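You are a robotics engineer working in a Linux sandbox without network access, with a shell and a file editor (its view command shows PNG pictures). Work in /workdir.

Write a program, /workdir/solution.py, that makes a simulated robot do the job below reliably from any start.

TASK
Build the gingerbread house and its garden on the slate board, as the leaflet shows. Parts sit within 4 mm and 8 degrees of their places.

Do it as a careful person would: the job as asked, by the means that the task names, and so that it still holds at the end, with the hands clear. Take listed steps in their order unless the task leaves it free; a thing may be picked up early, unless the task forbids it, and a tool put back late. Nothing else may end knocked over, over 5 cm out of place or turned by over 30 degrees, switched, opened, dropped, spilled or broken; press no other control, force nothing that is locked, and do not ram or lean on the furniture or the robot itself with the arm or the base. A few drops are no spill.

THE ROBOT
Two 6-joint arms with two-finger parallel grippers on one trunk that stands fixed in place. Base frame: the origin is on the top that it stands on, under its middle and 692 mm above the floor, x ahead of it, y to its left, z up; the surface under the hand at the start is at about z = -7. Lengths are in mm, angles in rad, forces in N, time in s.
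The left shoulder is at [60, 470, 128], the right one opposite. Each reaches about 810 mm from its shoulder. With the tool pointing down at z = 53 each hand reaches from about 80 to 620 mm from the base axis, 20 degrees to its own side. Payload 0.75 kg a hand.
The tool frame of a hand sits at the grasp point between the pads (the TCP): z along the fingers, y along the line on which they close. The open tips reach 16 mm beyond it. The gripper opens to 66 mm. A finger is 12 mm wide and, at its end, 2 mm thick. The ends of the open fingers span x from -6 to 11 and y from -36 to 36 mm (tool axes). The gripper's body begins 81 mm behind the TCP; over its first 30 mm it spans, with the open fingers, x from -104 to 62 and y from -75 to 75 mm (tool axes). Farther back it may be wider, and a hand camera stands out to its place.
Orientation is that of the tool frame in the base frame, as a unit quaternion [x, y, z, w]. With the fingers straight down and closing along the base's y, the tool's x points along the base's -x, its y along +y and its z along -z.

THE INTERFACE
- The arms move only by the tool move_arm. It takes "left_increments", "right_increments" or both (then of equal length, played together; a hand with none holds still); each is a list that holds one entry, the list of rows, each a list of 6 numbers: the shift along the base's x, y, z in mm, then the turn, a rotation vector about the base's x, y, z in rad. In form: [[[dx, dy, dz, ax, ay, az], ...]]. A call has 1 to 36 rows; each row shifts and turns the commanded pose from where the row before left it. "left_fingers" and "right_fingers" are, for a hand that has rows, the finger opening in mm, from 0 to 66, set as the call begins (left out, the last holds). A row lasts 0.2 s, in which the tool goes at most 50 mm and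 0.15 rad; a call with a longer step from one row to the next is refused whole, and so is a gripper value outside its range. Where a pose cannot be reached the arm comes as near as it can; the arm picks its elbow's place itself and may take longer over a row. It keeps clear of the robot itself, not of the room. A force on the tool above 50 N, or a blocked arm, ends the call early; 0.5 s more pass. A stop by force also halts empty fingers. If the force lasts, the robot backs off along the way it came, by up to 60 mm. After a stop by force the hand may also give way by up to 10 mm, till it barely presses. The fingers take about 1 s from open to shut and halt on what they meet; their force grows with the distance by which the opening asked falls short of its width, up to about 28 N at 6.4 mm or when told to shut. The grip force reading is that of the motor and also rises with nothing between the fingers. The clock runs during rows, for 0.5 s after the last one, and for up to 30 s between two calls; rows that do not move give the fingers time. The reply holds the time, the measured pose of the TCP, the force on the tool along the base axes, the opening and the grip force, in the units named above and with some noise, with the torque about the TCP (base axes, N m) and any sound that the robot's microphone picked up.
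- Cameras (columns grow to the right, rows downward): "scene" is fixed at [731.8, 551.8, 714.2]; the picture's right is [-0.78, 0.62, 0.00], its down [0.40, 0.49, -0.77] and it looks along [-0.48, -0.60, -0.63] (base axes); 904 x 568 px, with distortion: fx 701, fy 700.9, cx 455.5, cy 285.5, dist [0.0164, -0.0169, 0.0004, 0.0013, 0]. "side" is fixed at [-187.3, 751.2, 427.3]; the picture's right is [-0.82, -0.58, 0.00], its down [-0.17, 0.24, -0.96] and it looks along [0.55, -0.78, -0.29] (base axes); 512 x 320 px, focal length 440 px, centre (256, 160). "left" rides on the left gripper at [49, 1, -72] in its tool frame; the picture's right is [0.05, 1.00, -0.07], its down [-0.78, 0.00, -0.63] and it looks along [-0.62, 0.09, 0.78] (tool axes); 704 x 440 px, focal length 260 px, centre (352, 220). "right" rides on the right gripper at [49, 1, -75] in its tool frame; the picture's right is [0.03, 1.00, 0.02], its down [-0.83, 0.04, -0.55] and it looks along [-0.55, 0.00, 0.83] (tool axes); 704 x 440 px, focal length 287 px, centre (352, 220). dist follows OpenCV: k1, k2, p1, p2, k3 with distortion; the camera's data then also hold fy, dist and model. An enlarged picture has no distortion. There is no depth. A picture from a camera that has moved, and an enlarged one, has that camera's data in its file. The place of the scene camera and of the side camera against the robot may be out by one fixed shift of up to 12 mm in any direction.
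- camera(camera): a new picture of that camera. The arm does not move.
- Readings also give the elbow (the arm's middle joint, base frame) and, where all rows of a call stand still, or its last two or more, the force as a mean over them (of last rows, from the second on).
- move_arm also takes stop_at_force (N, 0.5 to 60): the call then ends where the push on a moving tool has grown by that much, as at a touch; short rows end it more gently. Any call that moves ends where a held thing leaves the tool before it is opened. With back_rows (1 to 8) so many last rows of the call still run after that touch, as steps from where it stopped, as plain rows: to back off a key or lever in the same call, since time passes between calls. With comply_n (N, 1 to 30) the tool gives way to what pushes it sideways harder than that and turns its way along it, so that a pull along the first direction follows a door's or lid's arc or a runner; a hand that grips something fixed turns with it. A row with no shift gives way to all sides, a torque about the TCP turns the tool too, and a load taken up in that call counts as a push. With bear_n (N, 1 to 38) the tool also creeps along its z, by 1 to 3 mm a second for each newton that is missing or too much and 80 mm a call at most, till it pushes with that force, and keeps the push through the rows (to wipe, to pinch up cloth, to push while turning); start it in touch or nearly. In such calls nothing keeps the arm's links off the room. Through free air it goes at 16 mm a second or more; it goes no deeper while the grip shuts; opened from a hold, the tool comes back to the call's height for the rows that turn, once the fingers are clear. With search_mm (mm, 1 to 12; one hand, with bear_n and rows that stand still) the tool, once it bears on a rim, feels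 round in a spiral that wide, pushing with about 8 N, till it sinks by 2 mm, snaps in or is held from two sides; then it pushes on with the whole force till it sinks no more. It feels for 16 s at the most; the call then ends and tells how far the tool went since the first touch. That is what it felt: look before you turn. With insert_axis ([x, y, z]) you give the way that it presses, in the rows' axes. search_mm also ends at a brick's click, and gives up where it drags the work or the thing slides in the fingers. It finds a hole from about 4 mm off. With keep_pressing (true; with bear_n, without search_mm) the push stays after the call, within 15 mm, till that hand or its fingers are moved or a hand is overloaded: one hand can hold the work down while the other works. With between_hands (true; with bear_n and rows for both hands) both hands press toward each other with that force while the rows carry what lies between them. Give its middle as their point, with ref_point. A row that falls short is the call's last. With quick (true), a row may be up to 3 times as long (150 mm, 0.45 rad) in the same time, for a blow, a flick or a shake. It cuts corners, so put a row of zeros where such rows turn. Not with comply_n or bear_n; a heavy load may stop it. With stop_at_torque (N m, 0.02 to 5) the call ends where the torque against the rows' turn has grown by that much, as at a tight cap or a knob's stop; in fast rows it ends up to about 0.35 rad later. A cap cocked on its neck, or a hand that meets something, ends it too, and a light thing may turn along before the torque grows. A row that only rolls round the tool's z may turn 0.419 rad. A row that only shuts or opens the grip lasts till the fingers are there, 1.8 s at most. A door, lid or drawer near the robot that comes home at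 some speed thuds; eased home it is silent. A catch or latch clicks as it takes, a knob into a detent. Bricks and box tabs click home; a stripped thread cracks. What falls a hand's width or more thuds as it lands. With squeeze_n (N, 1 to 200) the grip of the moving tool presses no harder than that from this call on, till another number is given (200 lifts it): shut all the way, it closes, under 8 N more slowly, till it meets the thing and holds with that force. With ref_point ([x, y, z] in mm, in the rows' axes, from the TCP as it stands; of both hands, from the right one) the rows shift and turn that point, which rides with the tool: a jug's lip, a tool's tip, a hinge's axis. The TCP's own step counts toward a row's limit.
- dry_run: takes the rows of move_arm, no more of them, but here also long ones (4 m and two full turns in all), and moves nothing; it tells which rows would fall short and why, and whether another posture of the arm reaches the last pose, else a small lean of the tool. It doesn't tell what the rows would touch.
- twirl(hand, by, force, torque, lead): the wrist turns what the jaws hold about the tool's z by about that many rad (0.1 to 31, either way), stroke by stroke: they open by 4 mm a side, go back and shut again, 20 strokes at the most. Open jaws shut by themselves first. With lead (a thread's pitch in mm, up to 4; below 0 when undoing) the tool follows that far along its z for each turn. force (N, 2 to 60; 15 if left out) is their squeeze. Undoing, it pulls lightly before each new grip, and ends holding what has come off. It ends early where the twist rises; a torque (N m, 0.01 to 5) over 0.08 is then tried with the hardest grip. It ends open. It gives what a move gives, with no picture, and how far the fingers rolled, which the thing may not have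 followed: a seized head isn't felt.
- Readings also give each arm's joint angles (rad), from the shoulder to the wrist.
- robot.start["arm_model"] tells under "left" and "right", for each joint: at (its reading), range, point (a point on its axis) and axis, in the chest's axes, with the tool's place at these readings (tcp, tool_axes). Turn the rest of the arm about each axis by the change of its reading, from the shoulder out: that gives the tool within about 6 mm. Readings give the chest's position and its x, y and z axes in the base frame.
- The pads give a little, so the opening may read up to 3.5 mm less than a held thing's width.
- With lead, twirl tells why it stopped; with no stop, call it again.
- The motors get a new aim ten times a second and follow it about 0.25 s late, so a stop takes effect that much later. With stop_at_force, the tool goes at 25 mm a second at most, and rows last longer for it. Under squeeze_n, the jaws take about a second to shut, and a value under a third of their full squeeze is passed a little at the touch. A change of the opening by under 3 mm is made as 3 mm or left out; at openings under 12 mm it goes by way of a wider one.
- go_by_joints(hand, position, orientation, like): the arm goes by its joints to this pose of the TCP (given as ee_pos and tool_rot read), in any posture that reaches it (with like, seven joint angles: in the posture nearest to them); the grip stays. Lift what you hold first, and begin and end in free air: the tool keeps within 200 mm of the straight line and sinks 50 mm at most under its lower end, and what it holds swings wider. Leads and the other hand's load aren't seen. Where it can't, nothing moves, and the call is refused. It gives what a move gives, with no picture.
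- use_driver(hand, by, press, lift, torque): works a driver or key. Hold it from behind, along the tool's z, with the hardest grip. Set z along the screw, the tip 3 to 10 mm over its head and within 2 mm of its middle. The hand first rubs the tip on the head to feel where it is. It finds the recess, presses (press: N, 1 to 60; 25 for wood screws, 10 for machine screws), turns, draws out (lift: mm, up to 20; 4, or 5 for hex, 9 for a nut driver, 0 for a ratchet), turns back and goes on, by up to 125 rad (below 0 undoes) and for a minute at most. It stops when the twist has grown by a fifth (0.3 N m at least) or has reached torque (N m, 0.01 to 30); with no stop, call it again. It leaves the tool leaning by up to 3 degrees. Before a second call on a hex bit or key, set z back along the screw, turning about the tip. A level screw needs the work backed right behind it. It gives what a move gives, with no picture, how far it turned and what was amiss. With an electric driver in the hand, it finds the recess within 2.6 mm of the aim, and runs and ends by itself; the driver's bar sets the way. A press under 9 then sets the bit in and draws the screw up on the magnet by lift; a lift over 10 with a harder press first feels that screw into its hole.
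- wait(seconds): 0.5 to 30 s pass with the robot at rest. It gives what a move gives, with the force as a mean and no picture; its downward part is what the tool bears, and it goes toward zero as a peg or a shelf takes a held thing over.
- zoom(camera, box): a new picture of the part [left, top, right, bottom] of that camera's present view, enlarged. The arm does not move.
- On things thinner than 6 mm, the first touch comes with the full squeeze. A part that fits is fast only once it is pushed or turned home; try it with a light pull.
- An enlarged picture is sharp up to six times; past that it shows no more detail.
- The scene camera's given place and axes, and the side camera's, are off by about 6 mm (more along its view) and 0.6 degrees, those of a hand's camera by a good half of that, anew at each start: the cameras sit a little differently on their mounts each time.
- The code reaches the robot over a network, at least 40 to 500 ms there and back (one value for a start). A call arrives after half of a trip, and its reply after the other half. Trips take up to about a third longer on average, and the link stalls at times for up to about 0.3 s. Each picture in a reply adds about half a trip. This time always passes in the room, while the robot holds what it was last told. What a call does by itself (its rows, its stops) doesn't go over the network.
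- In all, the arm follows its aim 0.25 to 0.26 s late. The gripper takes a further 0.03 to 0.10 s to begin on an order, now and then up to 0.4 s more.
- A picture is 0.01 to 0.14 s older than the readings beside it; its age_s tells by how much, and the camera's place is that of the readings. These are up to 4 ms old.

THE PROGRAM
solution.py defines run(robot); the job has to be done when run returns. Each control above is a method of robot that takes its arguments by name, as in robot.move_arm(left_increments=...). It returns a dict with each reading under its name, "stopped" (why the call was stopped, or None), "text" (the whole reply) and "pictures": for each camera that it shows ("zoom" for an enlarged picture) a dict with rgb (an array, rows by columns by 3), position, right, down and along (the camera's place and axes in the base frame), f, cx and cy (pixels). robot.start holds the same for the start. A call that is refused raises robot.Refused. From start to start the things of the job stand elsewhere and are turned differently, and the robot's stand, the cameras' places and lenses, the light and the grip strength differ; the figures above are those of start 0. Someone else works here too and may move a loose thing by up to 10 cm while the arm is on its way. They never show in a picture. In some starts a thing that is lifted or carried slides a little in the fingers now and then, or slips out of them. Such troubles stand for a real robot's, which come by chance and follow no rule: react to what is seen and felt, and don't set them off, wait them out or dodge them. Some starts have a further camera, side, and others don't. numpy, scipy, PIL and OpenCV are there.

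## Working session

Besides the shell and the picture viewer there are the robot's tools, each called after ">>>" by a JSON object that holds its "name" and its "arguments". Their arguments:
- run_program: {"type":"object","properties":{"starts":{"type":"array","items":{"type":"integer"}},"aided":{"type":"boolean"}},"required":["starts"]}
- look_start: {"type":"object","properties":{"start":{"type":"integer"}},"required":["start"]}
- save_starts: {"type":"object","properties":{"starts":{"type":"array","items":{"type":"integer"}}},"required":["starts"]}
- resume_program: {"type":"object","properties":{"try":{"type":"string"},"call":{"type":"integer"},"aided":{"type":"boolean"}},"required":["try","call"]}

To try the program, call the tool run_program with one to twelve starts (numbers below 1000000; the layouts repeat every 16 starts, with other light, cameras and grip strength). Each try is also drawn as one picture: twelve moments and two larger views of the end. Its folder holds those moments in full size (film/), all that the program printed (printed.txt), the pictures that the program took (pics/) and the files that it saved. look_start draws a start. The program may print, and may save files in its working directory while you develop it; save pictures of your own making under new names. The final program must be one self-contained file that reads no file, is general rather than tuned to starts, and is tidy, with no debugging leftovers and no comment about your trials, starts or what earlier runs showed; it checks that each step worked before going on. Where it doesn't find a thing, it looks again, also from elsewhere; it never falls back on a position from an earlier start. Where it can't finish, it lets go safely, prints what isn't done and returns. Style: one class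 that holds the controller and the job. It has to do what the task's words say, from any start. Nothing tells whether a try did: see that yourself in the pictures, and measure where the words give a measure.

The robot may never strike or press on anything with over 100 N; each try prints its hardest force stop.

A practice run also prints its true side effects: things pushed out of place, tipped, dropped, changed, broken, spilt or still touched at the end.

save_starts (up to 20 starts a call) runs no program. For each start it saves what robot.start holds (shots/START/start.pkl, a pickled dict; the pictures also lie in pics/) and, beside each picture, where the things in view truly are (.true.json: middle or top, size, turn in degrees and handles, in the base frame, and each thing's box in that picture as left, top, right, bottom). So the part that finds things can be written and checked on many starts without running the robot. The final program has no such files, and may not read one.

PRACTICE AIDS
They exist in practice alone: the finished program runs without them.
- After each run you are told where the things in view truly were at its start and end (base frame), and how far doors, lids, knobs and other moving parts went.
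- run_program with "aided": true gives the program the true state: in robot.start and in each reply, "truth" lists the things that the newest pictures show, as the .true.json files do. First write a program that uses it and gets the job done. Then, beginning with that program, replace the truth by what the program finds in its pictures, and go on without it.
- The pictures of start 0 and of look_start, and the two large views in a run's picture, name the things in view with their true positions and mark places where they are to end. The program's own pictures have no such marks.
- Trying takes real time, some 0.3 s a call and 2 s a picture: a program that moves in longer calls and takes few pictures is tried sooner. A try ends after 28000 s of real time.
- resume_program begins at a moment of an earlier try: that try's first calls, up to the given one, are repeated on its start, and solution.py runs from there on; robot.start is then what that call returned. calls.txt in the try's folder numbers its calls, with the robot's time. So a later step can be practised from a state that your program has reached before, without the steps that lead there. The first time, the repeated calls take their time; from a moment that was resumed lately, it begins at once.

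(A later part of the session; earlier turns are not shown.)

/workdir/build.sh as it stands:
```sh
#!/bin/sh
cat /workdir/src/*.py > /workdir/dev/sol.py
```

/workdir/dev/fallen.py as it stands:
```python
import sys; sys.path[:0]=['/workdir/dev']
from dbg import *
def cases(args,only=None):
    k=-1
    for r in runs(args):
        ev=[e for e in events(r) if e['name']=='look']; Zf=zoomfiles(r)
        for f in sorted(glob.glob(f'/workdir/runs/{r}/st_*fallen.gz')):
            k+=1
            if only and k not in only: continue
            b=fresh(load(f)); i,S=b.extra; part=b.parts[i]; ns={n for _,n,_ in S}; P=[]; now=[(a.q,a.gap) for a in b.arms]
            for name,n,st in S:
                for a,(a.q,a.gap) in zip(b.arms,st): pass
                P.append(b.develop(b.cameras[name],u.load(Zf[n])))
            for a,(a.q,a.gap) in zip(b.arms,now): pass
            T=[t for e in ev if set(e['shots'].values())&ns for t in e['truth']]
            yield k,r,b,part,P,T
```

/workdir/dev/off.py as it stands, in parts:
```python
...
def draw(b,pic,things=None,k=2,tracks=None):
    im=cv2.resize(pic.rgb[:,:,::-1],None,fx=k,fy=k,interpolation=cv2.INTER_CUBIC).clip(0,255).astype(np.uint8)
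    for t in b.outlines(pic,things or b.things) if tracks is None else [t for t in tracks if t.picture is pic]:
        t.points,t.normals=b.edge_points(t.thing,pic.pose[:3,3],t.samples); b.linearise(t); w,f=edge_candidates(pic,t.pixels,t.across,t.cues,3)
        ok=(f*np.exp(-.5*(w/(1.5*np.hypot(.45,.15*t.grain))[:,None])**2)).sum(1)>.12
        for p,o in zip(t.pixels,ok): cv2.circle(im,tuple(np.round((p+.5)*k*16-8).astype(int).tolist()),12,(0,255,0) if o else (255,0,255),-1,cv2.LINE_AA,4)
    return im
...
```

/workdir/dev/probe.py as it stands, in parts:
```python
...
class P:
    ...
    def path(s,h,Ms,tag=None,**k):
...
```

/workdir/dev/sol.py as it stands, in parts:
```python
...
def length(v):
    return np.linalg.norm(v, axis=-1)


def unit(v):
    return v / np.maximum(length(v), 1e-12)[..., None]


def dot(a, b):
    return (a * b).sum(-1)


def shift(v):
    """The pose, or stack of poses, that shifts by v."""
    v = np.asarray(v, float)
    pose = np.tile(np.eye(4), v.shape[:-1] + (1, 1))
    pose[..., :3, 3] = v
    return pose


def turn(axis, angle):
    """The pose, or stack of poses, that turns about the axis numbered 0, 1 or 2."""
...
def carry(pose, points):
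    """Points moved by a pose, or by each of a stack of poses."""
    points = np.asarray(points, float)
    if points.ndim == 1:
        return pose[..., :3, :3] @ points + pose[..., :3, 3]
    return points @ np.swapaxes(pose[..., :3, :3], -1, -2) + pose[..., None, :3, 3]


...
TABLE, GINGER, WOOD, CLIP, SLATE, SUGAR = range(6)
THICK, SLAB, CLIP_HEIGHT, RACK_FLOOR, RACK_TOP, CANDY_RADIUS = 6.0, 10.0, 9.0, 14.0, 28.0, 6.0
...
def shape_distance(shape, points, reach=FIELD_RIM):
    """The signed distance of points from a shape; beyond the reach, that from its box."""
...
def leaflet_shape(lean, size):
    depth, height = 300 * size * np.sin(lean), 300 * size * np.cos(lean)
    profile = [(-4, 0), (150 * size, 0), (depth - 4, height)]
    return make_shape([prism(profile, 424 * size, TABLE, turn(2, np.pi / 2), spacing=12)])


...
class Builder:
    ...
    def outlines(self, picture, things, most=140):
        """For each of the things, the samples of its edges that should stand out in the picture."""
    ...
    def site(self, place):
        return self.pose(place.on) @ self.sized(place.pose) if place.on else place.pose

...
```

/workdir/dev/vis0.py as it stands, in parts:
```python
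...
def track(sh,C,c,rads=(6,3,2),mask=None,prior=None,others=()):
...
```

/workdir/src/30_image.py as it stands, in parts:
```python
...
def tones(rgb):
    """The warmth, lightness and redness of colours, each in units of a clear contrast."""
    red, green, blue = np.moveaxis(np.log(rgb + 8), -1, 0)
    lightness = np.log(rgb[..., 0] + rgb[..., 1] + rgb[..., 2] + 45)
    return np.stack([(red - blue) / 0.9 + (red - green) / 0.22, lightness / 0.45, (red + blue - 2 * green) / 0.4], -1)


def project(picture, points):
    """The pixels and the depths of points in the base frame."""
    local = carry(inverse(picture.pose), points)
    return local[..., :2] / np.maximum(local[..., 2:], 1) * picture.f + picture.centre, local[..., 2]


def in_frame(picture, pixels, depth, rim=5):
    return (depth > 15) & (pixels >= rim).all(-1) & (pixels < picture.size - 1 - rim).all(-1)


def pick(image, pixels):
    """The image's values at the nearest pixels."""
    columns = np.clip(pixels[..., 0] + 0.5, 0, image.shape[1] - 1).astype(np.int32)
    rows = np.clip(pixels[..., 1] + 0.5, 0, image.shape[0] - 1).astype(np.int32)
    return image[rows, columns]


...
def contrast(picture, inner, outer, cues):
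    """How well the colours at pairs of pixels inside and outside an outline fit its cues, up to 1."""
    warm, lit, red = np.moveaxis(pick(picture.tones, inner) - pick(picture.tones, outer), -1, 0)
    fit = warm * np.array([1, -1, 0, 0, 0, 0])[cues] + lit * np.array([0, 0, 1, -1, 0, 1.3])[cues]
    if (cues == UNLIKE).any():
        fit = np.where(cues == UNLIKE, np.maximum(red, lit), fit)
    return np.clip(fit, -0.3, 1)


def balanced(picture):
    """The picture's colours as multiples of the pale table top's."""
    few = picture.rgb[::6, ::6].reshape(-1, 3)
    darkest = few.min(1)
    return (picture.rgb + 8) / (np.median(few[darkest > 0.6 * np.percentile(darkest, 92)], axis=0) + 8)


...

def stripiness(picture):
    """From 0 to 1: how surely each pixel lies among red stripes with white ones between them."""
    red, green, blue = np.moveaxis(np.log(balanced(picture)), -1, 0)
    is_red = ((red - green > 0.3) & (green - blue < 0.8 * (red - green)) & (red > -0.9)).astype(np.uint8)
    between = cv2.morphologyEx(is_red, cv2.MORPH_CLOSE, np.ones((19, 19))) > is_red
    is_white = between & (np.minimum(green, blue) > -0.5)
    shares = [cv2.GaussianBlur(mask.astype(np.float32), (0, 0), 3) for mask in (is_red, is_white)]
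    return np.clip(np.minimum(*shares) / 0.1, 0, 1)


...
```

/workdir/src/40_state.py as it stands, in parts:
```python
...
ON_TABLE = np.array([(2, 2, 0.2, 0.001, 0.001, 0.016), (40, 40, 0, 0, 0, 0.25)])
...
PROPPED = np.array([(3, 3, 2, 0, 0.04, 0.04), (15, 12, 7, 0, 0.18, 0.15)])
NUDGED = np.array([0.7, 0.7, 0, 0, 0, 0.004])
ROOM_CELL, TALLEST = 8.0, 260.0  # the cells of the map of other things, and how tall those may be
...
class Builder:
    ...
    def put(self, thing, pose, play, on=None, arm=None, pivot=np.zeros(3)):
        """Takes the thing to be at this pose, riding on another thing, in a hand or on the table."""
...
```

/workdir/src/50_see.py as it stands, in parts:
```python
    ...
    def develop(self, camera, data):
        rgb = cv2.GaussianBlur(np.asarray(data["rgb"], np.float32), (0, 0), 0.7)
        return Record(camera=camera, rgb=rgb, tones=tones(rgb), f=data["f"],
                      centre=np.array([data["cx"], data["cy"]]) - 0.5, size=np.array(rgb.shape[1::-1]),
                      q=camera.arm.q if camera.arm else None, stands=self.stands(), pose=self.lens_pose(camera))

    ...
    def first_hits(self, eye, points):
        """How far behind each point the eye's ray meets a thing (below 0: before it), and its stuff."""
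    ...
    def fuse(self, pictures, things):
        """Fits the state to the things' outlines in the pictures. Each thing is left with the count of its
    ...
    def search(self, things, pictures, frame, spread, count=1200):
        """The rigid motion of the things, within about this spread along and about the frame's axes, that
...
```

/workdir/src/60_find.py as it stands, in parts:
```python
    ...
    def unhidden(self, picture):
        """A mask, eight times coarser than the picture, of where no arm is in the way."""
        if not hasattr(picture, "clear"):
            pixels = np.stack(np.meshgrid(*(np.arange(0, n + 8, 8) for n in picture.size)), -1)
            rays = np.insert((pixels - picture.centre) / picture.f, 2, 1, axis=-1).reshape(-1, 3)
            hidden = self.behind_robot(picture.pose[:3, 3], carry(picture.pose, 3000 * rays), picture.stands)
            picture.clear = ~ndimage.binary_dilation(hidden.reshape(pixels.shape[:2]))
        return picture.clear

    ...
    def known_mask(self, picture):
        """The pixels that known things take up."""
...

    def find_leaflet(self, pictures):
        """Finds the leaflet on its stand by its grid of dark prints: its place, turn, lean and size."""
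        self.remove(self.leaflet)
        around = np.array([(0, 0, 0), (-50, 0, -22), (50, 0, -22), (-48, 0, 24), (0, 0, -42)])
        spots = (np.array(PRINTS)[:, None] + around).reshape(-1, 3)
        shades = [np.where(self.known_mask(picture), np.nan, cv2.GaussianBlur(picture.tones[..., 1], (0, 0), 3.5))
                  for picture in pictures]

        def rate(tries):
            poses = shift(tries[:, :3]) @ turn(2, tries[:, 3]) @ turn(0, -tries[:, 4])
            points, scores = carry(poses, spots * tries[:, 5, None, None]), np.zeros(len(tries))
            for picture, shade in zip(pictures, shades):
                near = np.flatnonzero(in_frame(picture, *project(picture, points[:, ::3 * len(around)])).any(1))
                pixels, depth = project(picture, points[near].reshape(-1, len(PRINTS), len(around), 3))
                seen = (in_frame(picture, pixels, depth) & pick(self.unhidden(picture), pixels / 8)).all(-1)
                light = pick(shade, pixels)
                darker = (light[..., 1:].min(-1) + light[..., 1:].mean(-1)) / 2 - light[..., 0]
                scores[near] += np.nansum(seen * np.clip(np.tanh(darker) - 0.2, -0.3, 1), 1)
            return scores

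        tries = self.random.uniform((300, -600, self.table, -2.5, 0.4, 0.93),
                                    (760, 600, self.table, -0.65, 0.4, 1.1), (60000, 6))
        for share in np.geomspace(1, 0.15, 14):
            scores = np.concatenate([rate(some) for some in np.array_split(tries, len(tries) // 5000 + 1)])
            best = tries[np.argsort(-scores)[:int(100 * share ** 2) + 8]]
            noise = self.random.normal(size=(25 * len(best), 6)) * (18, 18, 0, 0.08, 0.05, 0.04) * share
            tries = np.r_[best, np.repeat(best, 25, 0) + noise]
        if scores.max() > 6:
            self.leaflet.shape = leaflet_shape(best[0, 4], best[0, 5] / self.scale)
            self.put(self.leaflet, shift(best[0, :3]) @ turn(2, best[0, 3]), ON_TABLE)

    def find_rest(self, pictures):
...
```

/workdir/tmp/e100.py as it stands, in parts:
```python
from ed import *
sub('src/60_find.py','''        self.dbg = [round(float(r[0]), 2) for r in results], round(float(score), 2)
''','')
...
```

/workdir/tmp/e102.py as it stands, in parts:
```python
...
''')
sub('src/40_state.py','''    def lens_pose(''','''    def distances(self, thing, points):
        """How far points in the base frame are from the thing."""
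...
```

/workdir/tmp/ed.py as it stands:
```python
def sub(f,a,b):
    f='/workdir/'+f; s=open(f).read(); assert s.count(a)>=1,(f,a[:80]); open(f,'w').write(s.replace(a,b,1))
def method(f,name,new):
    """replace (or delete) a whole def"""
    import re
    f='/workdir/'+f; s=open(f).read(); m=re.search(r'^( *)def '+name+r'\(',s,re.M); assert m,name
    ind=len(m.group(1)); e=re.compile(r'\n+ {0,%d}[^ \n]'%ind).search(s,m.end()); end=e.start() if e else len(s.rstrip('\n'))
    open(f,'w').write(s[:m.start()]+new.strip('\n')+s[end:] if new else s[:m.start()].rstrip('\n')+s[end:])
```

```bash
cd /workdir && cat > tmp/e3.py <<'EOF'
from ed import *
sub('src/30_image.py','''def stripiness(picture):''','''def gingerness(picture):
    """From -1 to 1: how surely each pixel is gingerbread, or icing on it, rather than wood or anything paler."""
    warmth = tones(balanced(picture) * 200 - 8)[..., 0]
    return np.clip(1.5 * (cv2.morphologyEx(warmth, cv2.MORPH_CLOSE, np.ones((7, 7))) - 2.6), -1, 1)


def stripiness(picture):''')
sub('src/30_image.py','''np.moveaxis(pick(picture.tones, inner) - pick(picture.tones, outer), -1, 0)''','''np.moveaxis(np.float32(pick(picture.tones, inner)) - pick(picture.tones, outer), -1, 0)''')
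sub('src/50_see.py','tones=tones(rgb), f','tones=np.float16(tones(rgb)), f')
sub('src/40_state.py','''NUDGED =''','''FALLEN = np.array([(2, 2, 2, 0.04, 0.04, 0.04), (12, 8, 12, 0.2, 0.2, 0.15)])
NUDGED =''')
f='src/60_find.py'
sub(f,'''        shades = [np.where(self.known_mask(picture), np.nan, cv2.GaussianBlur(picture.tones[..., 1], (0, 0), 3.5))
                  for picture in pictures]
''','''        shades = [cv2.GaussianBlur(np.float32(picture.tones[..., 1]), (0, 0), 3.5) for picture in pictures]
        for picture, shade in zip(pictures, shades):
            shade[self.known_mask(picture)] = np.nan
''')
sub(f,'''        for share in np.geomspace(1, 0.15, 14):
            scores = np.concatenate([rate(some) for some in np.array_split(tries, len(tries) // 5000 + 1)])
            best = tries[np.argsort(-scores)[:int(100 * share ** 2) + 8]]
            noise = self.random.normal(size=(25 * len(best), 6)) * (18, 18, 0, 0.08, 0.05, 0.04) * share
            tries = np.r_[best, np.repeat(best, 25, 0) + noise]
        if scores.max() > 6:
            self.leaflet.shape = leaflet_shape(best[0, 4], best[0, 5] / self.scale)
            self.put(self.leaflet, shift(best[0, :3]) @ turn(2, best[0, 3]), ON_TABLE)
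''','''        best, score = self.evolve(rate, tries, (18, 18, 0, 0.08, 0.05, 0.04))
        if score > 6:
            self.leaflet.shape = leaflet_shape(best[4], best[5] / self.scale)
            self.put(self.leaflet, shift(best[:3]) @ turn(2, best[3]), ON_TABLE)
''')
sub(f,'''    def find_leaflet(self''','''    def evolve(self, rate, tries, spread):
        """The row that rates best, and its rating, after the best of these rows have been varied ever less."""
        for share in np.geomspace(1, 0.15, 14):
            scores = np.concatenate([rate(some) for some in np.array_split(tries, len(tries) // 4000 + 1)])
            best = tries[np.argsort(-scores)[:int(100 * share ** 2) + 8]]
            tries = np.r_[best, np.repeat(best, 25, 0) + self.random.normal(size=(25 * len(best), 6)) * spread * share]
        return best[0], scores.max()

    def stray_ginger(self, picture):
        """Two images, three times coarser than the picture: how surely it shows gingerbread where no known part
        does, and the depth of the known things."""
        pixels, rays = pixel_rays(picture, 3)
        behind, stuff = self.first_hits(picture.pose[:3, 3], carry(picture.pose, rays))
        telling = (stuff != GINGER).reshape(pixels.shape[:2]) & pick(self.unhidden(picture), pixels / 8)
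        return pick(gingerness(picture), pixels) * telling, (1 + behind / length(rays)).reshape(telling.shape)

    def find_fallen(self, part, pictures):
        """Finds a biscuit that stands, leans or lies near to where it was lost, as the pose in which it
        accounts for the most stray gingerbread."""
        shape, middle, images = part.shape, part.shape.middle * self.scale, list(map(self.stray_ginger, pictures))
        spots = np.mgrid[-1:1:11j, 0:1, -1:1:11j].reshape(3, -1).T * 0.47 * (shape.high - shape.low) + shape.middle
        spots = spots[shape_distance(shape, spots) < 0] * self.scale

        def poses_of(tries):
            poses = turn(2, tries[:, 3]) @ turn(0, tries[:, 4]) @ turn(1, tries[:, 5]) @ shift(-middle)
            lowest = carry(poses, shape.rim[:, :3] * self.scale)[..., 2].min(1) - THICK / 2
            return shift(np.c_[tries[:, :2], self.table + np.abs(tries[:, 2]) - lowest]) @ poses

        def rate(tries):
            poses, scores = poses_of(tries), 0
            for picture, (stray, known) in zip(pictures, images):
                pixels, depth = project(picture, carry(poses, spots))
                seen = in_frame(picture, pixels, depth) & (depth < pick(known, pixels / 3))
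                facing = np.abs(dot(unit(carry(poses, middle) - picture.pose[:3, 3]), poses[:, :3, 1]))
                scores = scores + (seen * pick(stray, pixels / 3)).mean(1) * (facing + 0.1)
            return scores

        heading = np.arctan2(part.trace[1, 0], part.trace[0, 0])
        tries = self.random.laplace((*carry(part.trace, middle)[:2], 0, heading, 0, 0), (45, 45, 0, 0.5, 2, 0), (30000, 6))
        tries[:, 2] = self.random.choice((0, SLAB, RACK_TOP), len(tries)) * self.scale
        tries[:, 4] = np.clip(tries[:, 4], -np.pi / 2, np.pi / 2)
        best, score = self.evolve(rate, tries, (8, 8, 4, 0.2, 0.15, 0.1))
        pose = poses_of(best[None])[0]
        self.put(part, pose, FALLEN, pivot=middle)
        motion, fit = self.search([part], pictures, pose @ shift(middle), FALLEN[1])
        self.put(part, motion @ pose, FALLEN, pivot=middle)
        self.fuse(pictures, [part])
        return score, fit

    def find_leaflet(self''')
sub(f,'''            pixels = np.stack(np.meshgrid(*(np.arange(0, n + 8, 8) for n in picture.size)), -1)
            rays = np.insert((pixels - picture.centre) / picture.f, 2, 1, axis=-1).reshape(-1, 3)
''','''            pixels, rays = pixel_rays(picture, 8)
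''')
sub('src/30_image.py','''def in_frame(''','''def pixel_rays(picture, stride):
    """A grid of pixels over the picture, and a list of their rays in the camera's frame."""
    pixels = np.stack(np.meshgrid(*(np.arange(0, n + stride, stride) for n in picture.size)), -1)
    return pixels, np.insert((pixels - picture.centre) / picture.f, 2, 1, axis=-1).reshape(-1, 3)


def in_frame(''')
EOF
cd tmp && python3 e3.py && cd .. && ./build.sh && cat > tmp/c2.py <<'EOF'
import sys; sys.path[:0]=['/workdir/dev']
from fallen import *
np.set_printoptions(precision=0,suppress=True,linewidth=200)
for k,r,b,part,P,T in cases([sys.argv[1]],eval(sys.argv[2]) if len(sys.argv)>2 else None):
    if not hasattr(part,'trace'): part.trace=carry(b.site(part.slot),part.shape.middle)
    part.trace=shift(part.trace-carry(b.site(part.slot),part.shape.middle*b.scale))@b.site(part.slot)
    off=[min((np.array(t['centre'])-b.middle(p) for t in T if p.kind.split()[-1] in t['name']),key=length,default=np.ones(3)*99) for p in b.things if p.kind!='leaflet']; off=np.median([o for o in off if length(o)<16],0)
    t0=time.time(); res=b.find_fallen(part,P); M=b.pose(part)
    T=[t for t in T if part.kind in t['name'] and all(length(np.array(t['centre'])-off-b.middle(p))>9 for p in b.things if p.kind==part.kind and p is not part)]
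    t=min(T,key=lambda t:length(np.array(t['centre'])-b.site(part.slot)[:3,3]),default=dict(centre=[np.nan]*3,tilt=-1,yaw=0))
    print(k,r[-3:],'%-15s'%part.kind,np.round(np.array(res)*100),'%d/%.2f'%(part.shown,part.matched),b.middle(part)+off-t['centre'],'tilt %.0f/%d'%(np.degrees(np.arccos(M[2,2])),t['tilt']),'yaw %.0f'%((t['yaw']-np.degrees(np.arctan2(M[1,0],M[0,0]))+90)%180-90),'%.0fs'%(time.time()-t0),flush=True)
    cv2.imwrite('/workdir/tmp/fa%02d.jpg'%k,np.concatenate([cv2.resize(draw(b,p,[part],k=1),(440,275),interpolation=cv2.INTER_AREA) for p in P[:4]],1))
EOF
export OMP_NUM_THREADS=1; python3 tmp/c2.py 031 "range(16)" > tmp/o1 2>&1 & OMP_NUM_THREADS=1 python3 /workdir/tmp/c2.py 031 "range(16,40)" > /workdir/tmp/o2 2>&1; wait; cat /workdir/tmp/o1 /workdir/tmp/o2
```

```text
0 104 fence           [212.  68.] 674/0.85 [ 3.  0. -0.] tilt 0/0 yaw -1 3s
1 104 lower tree half [261.  52.] 417/0.81 [7. 4. 0.] tilt 32/32 yaw -2 3s
2 104 side wall       [265.  43.] 618/0.43 [  8.  -4. -12.] tilt 61/36 yaw -1 4s
3 104 roof panel      [166.  48.] 629/0.51 [  0. -11. -37.] tilt 90/33 yaw -1 4s
4 105 fence           [211.  55.] 661/0.71 [ 1. -1. -0.] tilt 0/0 yaw -0 3s
5 105 lower tree half [279.  42.] 706/0.55 [ 5.  2. -1.] tilt 36/32 yaw -1 3s
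6 105 roof panel      [433.  74.] 1484/0.85 [-2. -2.  1.] tilt 90/90 yaw 0 4s
7 108 fence           [209.  55.] 727/0.69 [-2.  3.  0.] tilt 0/0 yaw 1 3s
8 108 upper tree half [483.  58.] 1390/0.66 [-2.  2. -0.] tilt 90/90 yaw 0 2s
9 108 gable           [136.  68.] 799/0.76 [-0. -0. -0.] tilt 12/12 yaw 1 3s
10 109 fence           [298.  95.] 868/0.96 [1. 1. 0.] tilt 90/90 yaw -0 3s
11 109 upper tree half [477.  74.] 1301/0.83 [0. 0. 0.] tilt 90/90 yaw 0 2s
12 109 roof panel      [350.  84.] 1494/0.89 [-0. -0.  0.] tilt 90/90 yaw 0 4s
13 110 lower tree half [23. 35.] 481/0.27 [-13. -56. -16.] tilt 105/90 yaw -80 2s
14 110 upper tree half [109.  78.] 554/0.85 [ 3.  2. -0.] tilt 8/7 yaw -1 2s
15 110 roof panel      [ 1. 43.] 17/0.47 [-51.   3. -26.] tilt 101/90 yaw -80 4s
16 111 toadstool       [237.  68.] 393/0.79 [-1.  0.  0.] tilt 9/10 yaw -0 3s
17 111 lower tree half [485.  88.] 1363/0.90 [-1. -0. -0.] tilt 76/76 yaw 0 3s
18 111 side wall       [422.  71.] 1136/0.79 [-0. -1.  0.] tilt 90/90 yaw 1 4s
19 111 gable           [267.  22.] 657/0.22 [-41.  -7. -56.] tilt 91/24 yaw -4 3s
20 112 toadstool       [194.  87.] 350/0.91 [-3. -1. -1.] tilt 90/90 yaw -0 3s
21 112 lower tree half [166.  56.] 525/0.65 [-2. -0.  1.] tilt 25/25 yaw -0 3s
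22 112 side wall       [300.  31.] 825/0.47 [ 5.  1. -0.] tilt 50/44 yaw 0 4s
23 113 toadstool       [265.  55.] 502/0.70 [-0.  1. -0.] tilt 64/64 yaw 0 3s
24 113 lower tree half [240.  57.] 605/0.68 [-3.  0. -0.] tilt 29/28 yaw 0 3s
25 113 gable           [132.  67.] 823/0.81 [ 2. -3. -1.] tilt 7/7 yaw -0 3s
26 113 roof panel      [109.  75.] 1369/0.83 [ 4. -1. -0.] tilt 90/90 yaw 0 4s
27 115 lower tree half [290.  77.] 571/0.91 [-1.  1. -0.] tilt 8/7 yaw 0 3s
28 115 lower tree half [263.  87.] 614/0.94 [-1. -0. -0.] tilt 8/7 yaw -0 3s
29 115 gable           [231.  78.] 882/0.88 [ 1. -1.  1.] tilt 103/103 yaw 0 3s
30 115 roof panel      [320.  89.] 1220/0.98 [0. 0. 0.] tilt 90/90 yaw 0 4s
```

```bash
cd /workdir && cat > tmp/e4.py <<'EOF'
from ed import *
method('src/30_image.py','gingerness','')
f='src/60_find.py'
method(f,'stray_ginger','''
    def stray_ginger(self, picture):
        """Two images, three times coarser than the picture: how surely it shows gingerbread where no known part
        does (below 0: how surely it doesn't), and the depth of the known things."""
        pixels, rays = pixel_rays(picture, 3)
        behind, stuff = self.first_hits(picture.pose[:3, 3], carry(picture.pose, rays))
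        warmth = tones(balanced(picture) * 200 - 8)[..., 0]
        warmth = pick(cv2.morphologyEx(warmth, cv2.MORPH_CLOSE, np.ones((7, 7))), pixels).ravel()
        clear = pick(self.unhidden(picture), pixels / 8).ravel()
        wooden = np.percentile(np.r_[warmth[clear & (stuff == WOOD)], np.ones(30)], 20)
        stray = np.clip(1.5 * (warmth - wooden - 1), -1, 1) * clear * (stuff != GINGER) / (1 + (stuff == WOOD))
        return stray.reshape(pixels.shape[:2]), (1 + behind / length(rays)).reshape(pixels.shape[:2])
''')
method(f,'find_fallen','''
    def resting_poses(self, part, pictures):
        """For each of several tilts, the pose near to where the biscuit was lost in which it accounts for the
        most stray gingerbread."""
        shape, middle, images = part.shape, part.shape.middle * self.scale, list(map(self.stray_ginger, pictures))
        spots = np.mgrid[-1:1:9j, 0:1, -1:1:9j].reshape(3, -1).T * 0.47 * (shape.high - shape.low) + shape.middle
        spots = spots[shape_distance(shape, spots) < 0] * self.scale

        def poses_of(tries):
            poses = turn(2, tries[:, 3]) @ turn(0, tries[:, 4]) @ turn(1, tries[:, 5]) @ shift(-middle)
            lowest = carry(poses, shape.rim[:, :3] * self.scale)[..., 2].min(1) - THICK / 2
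            return shift(np.c_[tries[:, :2], self.table + np.abs(tries[:, 2]) - lowest]) @ poses

        def rate(tries):
            poses, scores = poses_of(tries), 0
            for picture, (stray, known) in zip(pictures, images):
                pixels, depth = project(picture, carry(poses, spots))
                seen = in_frame(picture, pixels, depth) & (depth < pick(known, pixels / 3))
                facing = np.abs(dot(unit(carry(poses, middle) - picture.pose[:3, 3]), poses[:, :3, 1]))
                scores = scores + (seen * pick(stray, pixels / 3)).mean(1) * (facing + 0.1)
            return scores

        (x, y, _), heading = carry(part.trace, middle), np.arctan2(part.trace[1, 0], part.trace[0, 0])
        for tilt in np.radians((-90, -55, -30, 0, 30, 55, 90)):
            tries = self.random.laplace((x, y, 0, heading, tilt, 0), (40, 40, 0, 0.5 * abs(tilt), 0, 0), (6000, 6))
            tries[:, 2] = self.random.choice((0, SLAB, RACK_TOP), len(tries)) * self.scale
            yield poses_of(self.evolve(rate, tries, (8, 8, 4, 0.2, 0.02, 0.05))[0][None])[0]

    def find_fallen(self, part, pictures):
        """Finds a lost biscuit wherever it has come to stand, lean or lie."""
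        middle, results = part.shape.middle * self.scale, []
        for pose in list(self.resting_poses(part, pictures)):
            for _ in range(2):
                self.put(part, pose, FALLEN, pivot=middle)
                motion, score = self.search([part], pictures, pose @ shift(middle), FALLEN[1])
                pose = motion @ pose
            shown = sum(len(track.cues) for picture in pictures for track in self.outlines(picture, [part]))
            results.append(((score - 0.25) * shown, pose, score))
        self.put(part, max(results, key=lambda result: result[0])[1], FALLEN, pivot=middle)
        self.fuse(pictures, [part])
        return [r[0]/100 for r in results]
''')
EOF
cd tmp && python3 e4.py && cd .. && ./build.sh; cat > tmp/two.sh <<'EOF'
export OMP_NUM_THREADS=1; python3 $1 $2 "range(0,60,2)" > /workdir/tmp/o1 2>&1 &
python3 $1 $2 "range(1,60,2)" > /workdir/tmp/o2 2>&1; wait; cat /workdir/tmp/o1 /workdir/tmp/o2 | sort -n -s
EOF
sh tmp/two.sh tmp/c2.py 031
```

```text
0 104 fence           [-32.  44. 280. 353. 315.  43. -23.] 728/0.85 [ 3.  0. -0.] tilt 2/0 yaw -1 7s
1 104 lower tree half [-121.  156.  196.   19.  219.  173.  -74.] 365/0.85 [7. 4. 0.] tilt 32/32 yaw -2 6s
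2 104 side wall       [ 36. 243.   4. 171. 419. 362.  12.] 741/0.83 [-3. -1.  1.] tilt 36/36 yaw -1 8s
3 104 roof panel      [ 88. 218. -25. -19. 422. 209. 121.] 940/0.69 [-5. -3. -1.] tilt 34/33 yaw -2 8s
4 105 fence           [-15.  23. 175. 206. 183.  25.  18.] 658/0.71 [ 2. -0. -0.] tilt 0/0 yaw -0 7s
5 105 lower tree half [-17. 199. 183.  62. 185. 203.  -9.] 431/0.71 [3. 1. 0.] tilt 32/32 yaw 0 6s
6 105 roof panel      [692. 288.  -5. -31. 239. 567. 839.] 1477/0.85 [-3. -2.  1.] tilt 90/90 yaw 0 8s
7 108 fence           [ 29.  79. 221. 228. 175.  69.  51.] 765/0.68 [-2.  3.  0.] tilt 0/0 yaw 0 7s
8 108 upper tree half [461. 241.  12.   9.  34. 198. 450.] 1393/0.66 [-2.  2. -0.] tilt 90/90 yaw 0 6s
9 108 gable           [-26. -14. 335. 342. -22.  -6. -22.] 790/0.76 [-0. -0. -0.] tilt 12/12 yaw 1 6s
10 109 fence           [145. 142.  23.  28.  75. 479. 612.] 873/0.95 [1. 1. 0.] tilt 90/90 yaw -0 7s
11 109 upper tree half [653. 142.  42.  47.  38.  19. 647.] 1332/0.83 [0. 0. 0.] tilt 90/90 yaw 0 6s
12 109 roof panel      [895. 351.  83.  79.  86. 415. 899.] 1484/0.89 [-1. -0.  0.] tilt 90/90 yaw 0 8s
13 110 lower tree half [446. 120.  29. -46. -30.  27. 447.] 1164/0.76 [3. 2. 0.] tilt 90/90 yaw 0 6s
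14 110 upper tree half [121.  -6. 179. 303.  57. -31.  18.] 553/0.84 [ 3.  2. -0.] tilt 8/7 yaw -1 6s
15 110 roof panel      [438. 223.  24.  25.  44. 124. 451.] 835/0.69 [-4. -2.  1.] tilt 87/90 yaw 1 8s
16 111 toadstool       [-41.  40. 171. 183.  64.  22. -36.] 390/0.79 [-1.  0.  0.] tilt 9/10 yaw -0 5s
17 111 lower tree half [849. 831. -77. -28. 281. 737. 859.] 1393/0.90 [-1. -0. -0.] tilt 76/76 yaw 0 7s
18 111 side wall       [611. 146. -39. -81. -34. 447. 651.] 1159/0.82 [-0. -1.  0.] tilt 90/90 yaw 0 8s
19 111 gable           [ -21.  -96.  575.  444.  -46. -143.  -37.] 1059/0.85 [ 2. -2.  1.] tilt 24/24 yaw 0 6s
20 112 toadstool       [215.   7.  14.   1.  18.   7. 216.] 346/0.91 [-3. -1. -1.] tilt 90/90 yaw -0 5s
21 112 lower tree half [-18.  36. 182.  44. 225.  -2. -56.] 575/0.66 [-2. -0.  0.] tilt 25/25 yaw -0 6s
22 112 side wall       [ 27. 311. -37. -41. 362. 347.  23.] 953/0.69 [ 1. -1.  1.] tilt 44/44 yaw 0 8s
23 113 toadstool       [ 29. 163.   5.  16.  12. 150.  24.] 494/0.68 [-0.  1. -0.] tilt 64/64 yaw 0 6s
24 113 lower tree half [-41. 178. 206. 146. 211. 169. -40.] 636/0.69 [-3.  0. -0.] tilt 28/28 yaw 0 6s
25 113 gable           [ -45.  -74.   76.  161.  261. -120.   -2.] 824/0.82 [ 2. -3. -1.] tilt 7/7 yaw -0 6s
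26 113 roof panel      [665. 143.  17.  12.  15. 211. 679.] 1369/0.83 [ 4. -1. -0.] tilt 90/90 yaw 0 8s
27 115 lower tree half [ 24. -37.   5. 332. 291. -41. -33.] 571/0.91 [-1.  1. -0.] tilt 8/7 yaw 0 6s
28 115 lower tree half [-57. -33. 195. 412. 421. -25. -81.] 627/0.94 [-1. -0. -0.] tilt 7/7 yaw -0 6s
29 115 gable           [ 71. -12. -17. -88. -12. -14.  55.] 656/0.34 [ -9. -20.  -8.] tilt 87/103 yaw -45 6s
30 115 roof panel      [792. 162.  93.  41.  74. 202. 797.] 1223/0.98 [0. 0. 0.] tilt 90/90 yaw 0 8s
```

```bash
cd /workdir && ls && wc -l src/*.py
```

```text
build.sh
dev
pics
runs
shots
solution.py
src
start0
tmp
   212 src/10_math.py
   209 src/20_shapes.py
   155 src/30_image.py
   218 src/40_state.py
   206 src/50_see.py
   340 src/60_find.py
   240 src/70_move.py
   138 src/80_plan.py
   186 src/85_look.py
   287 src/90_job.py
  2191 total
```

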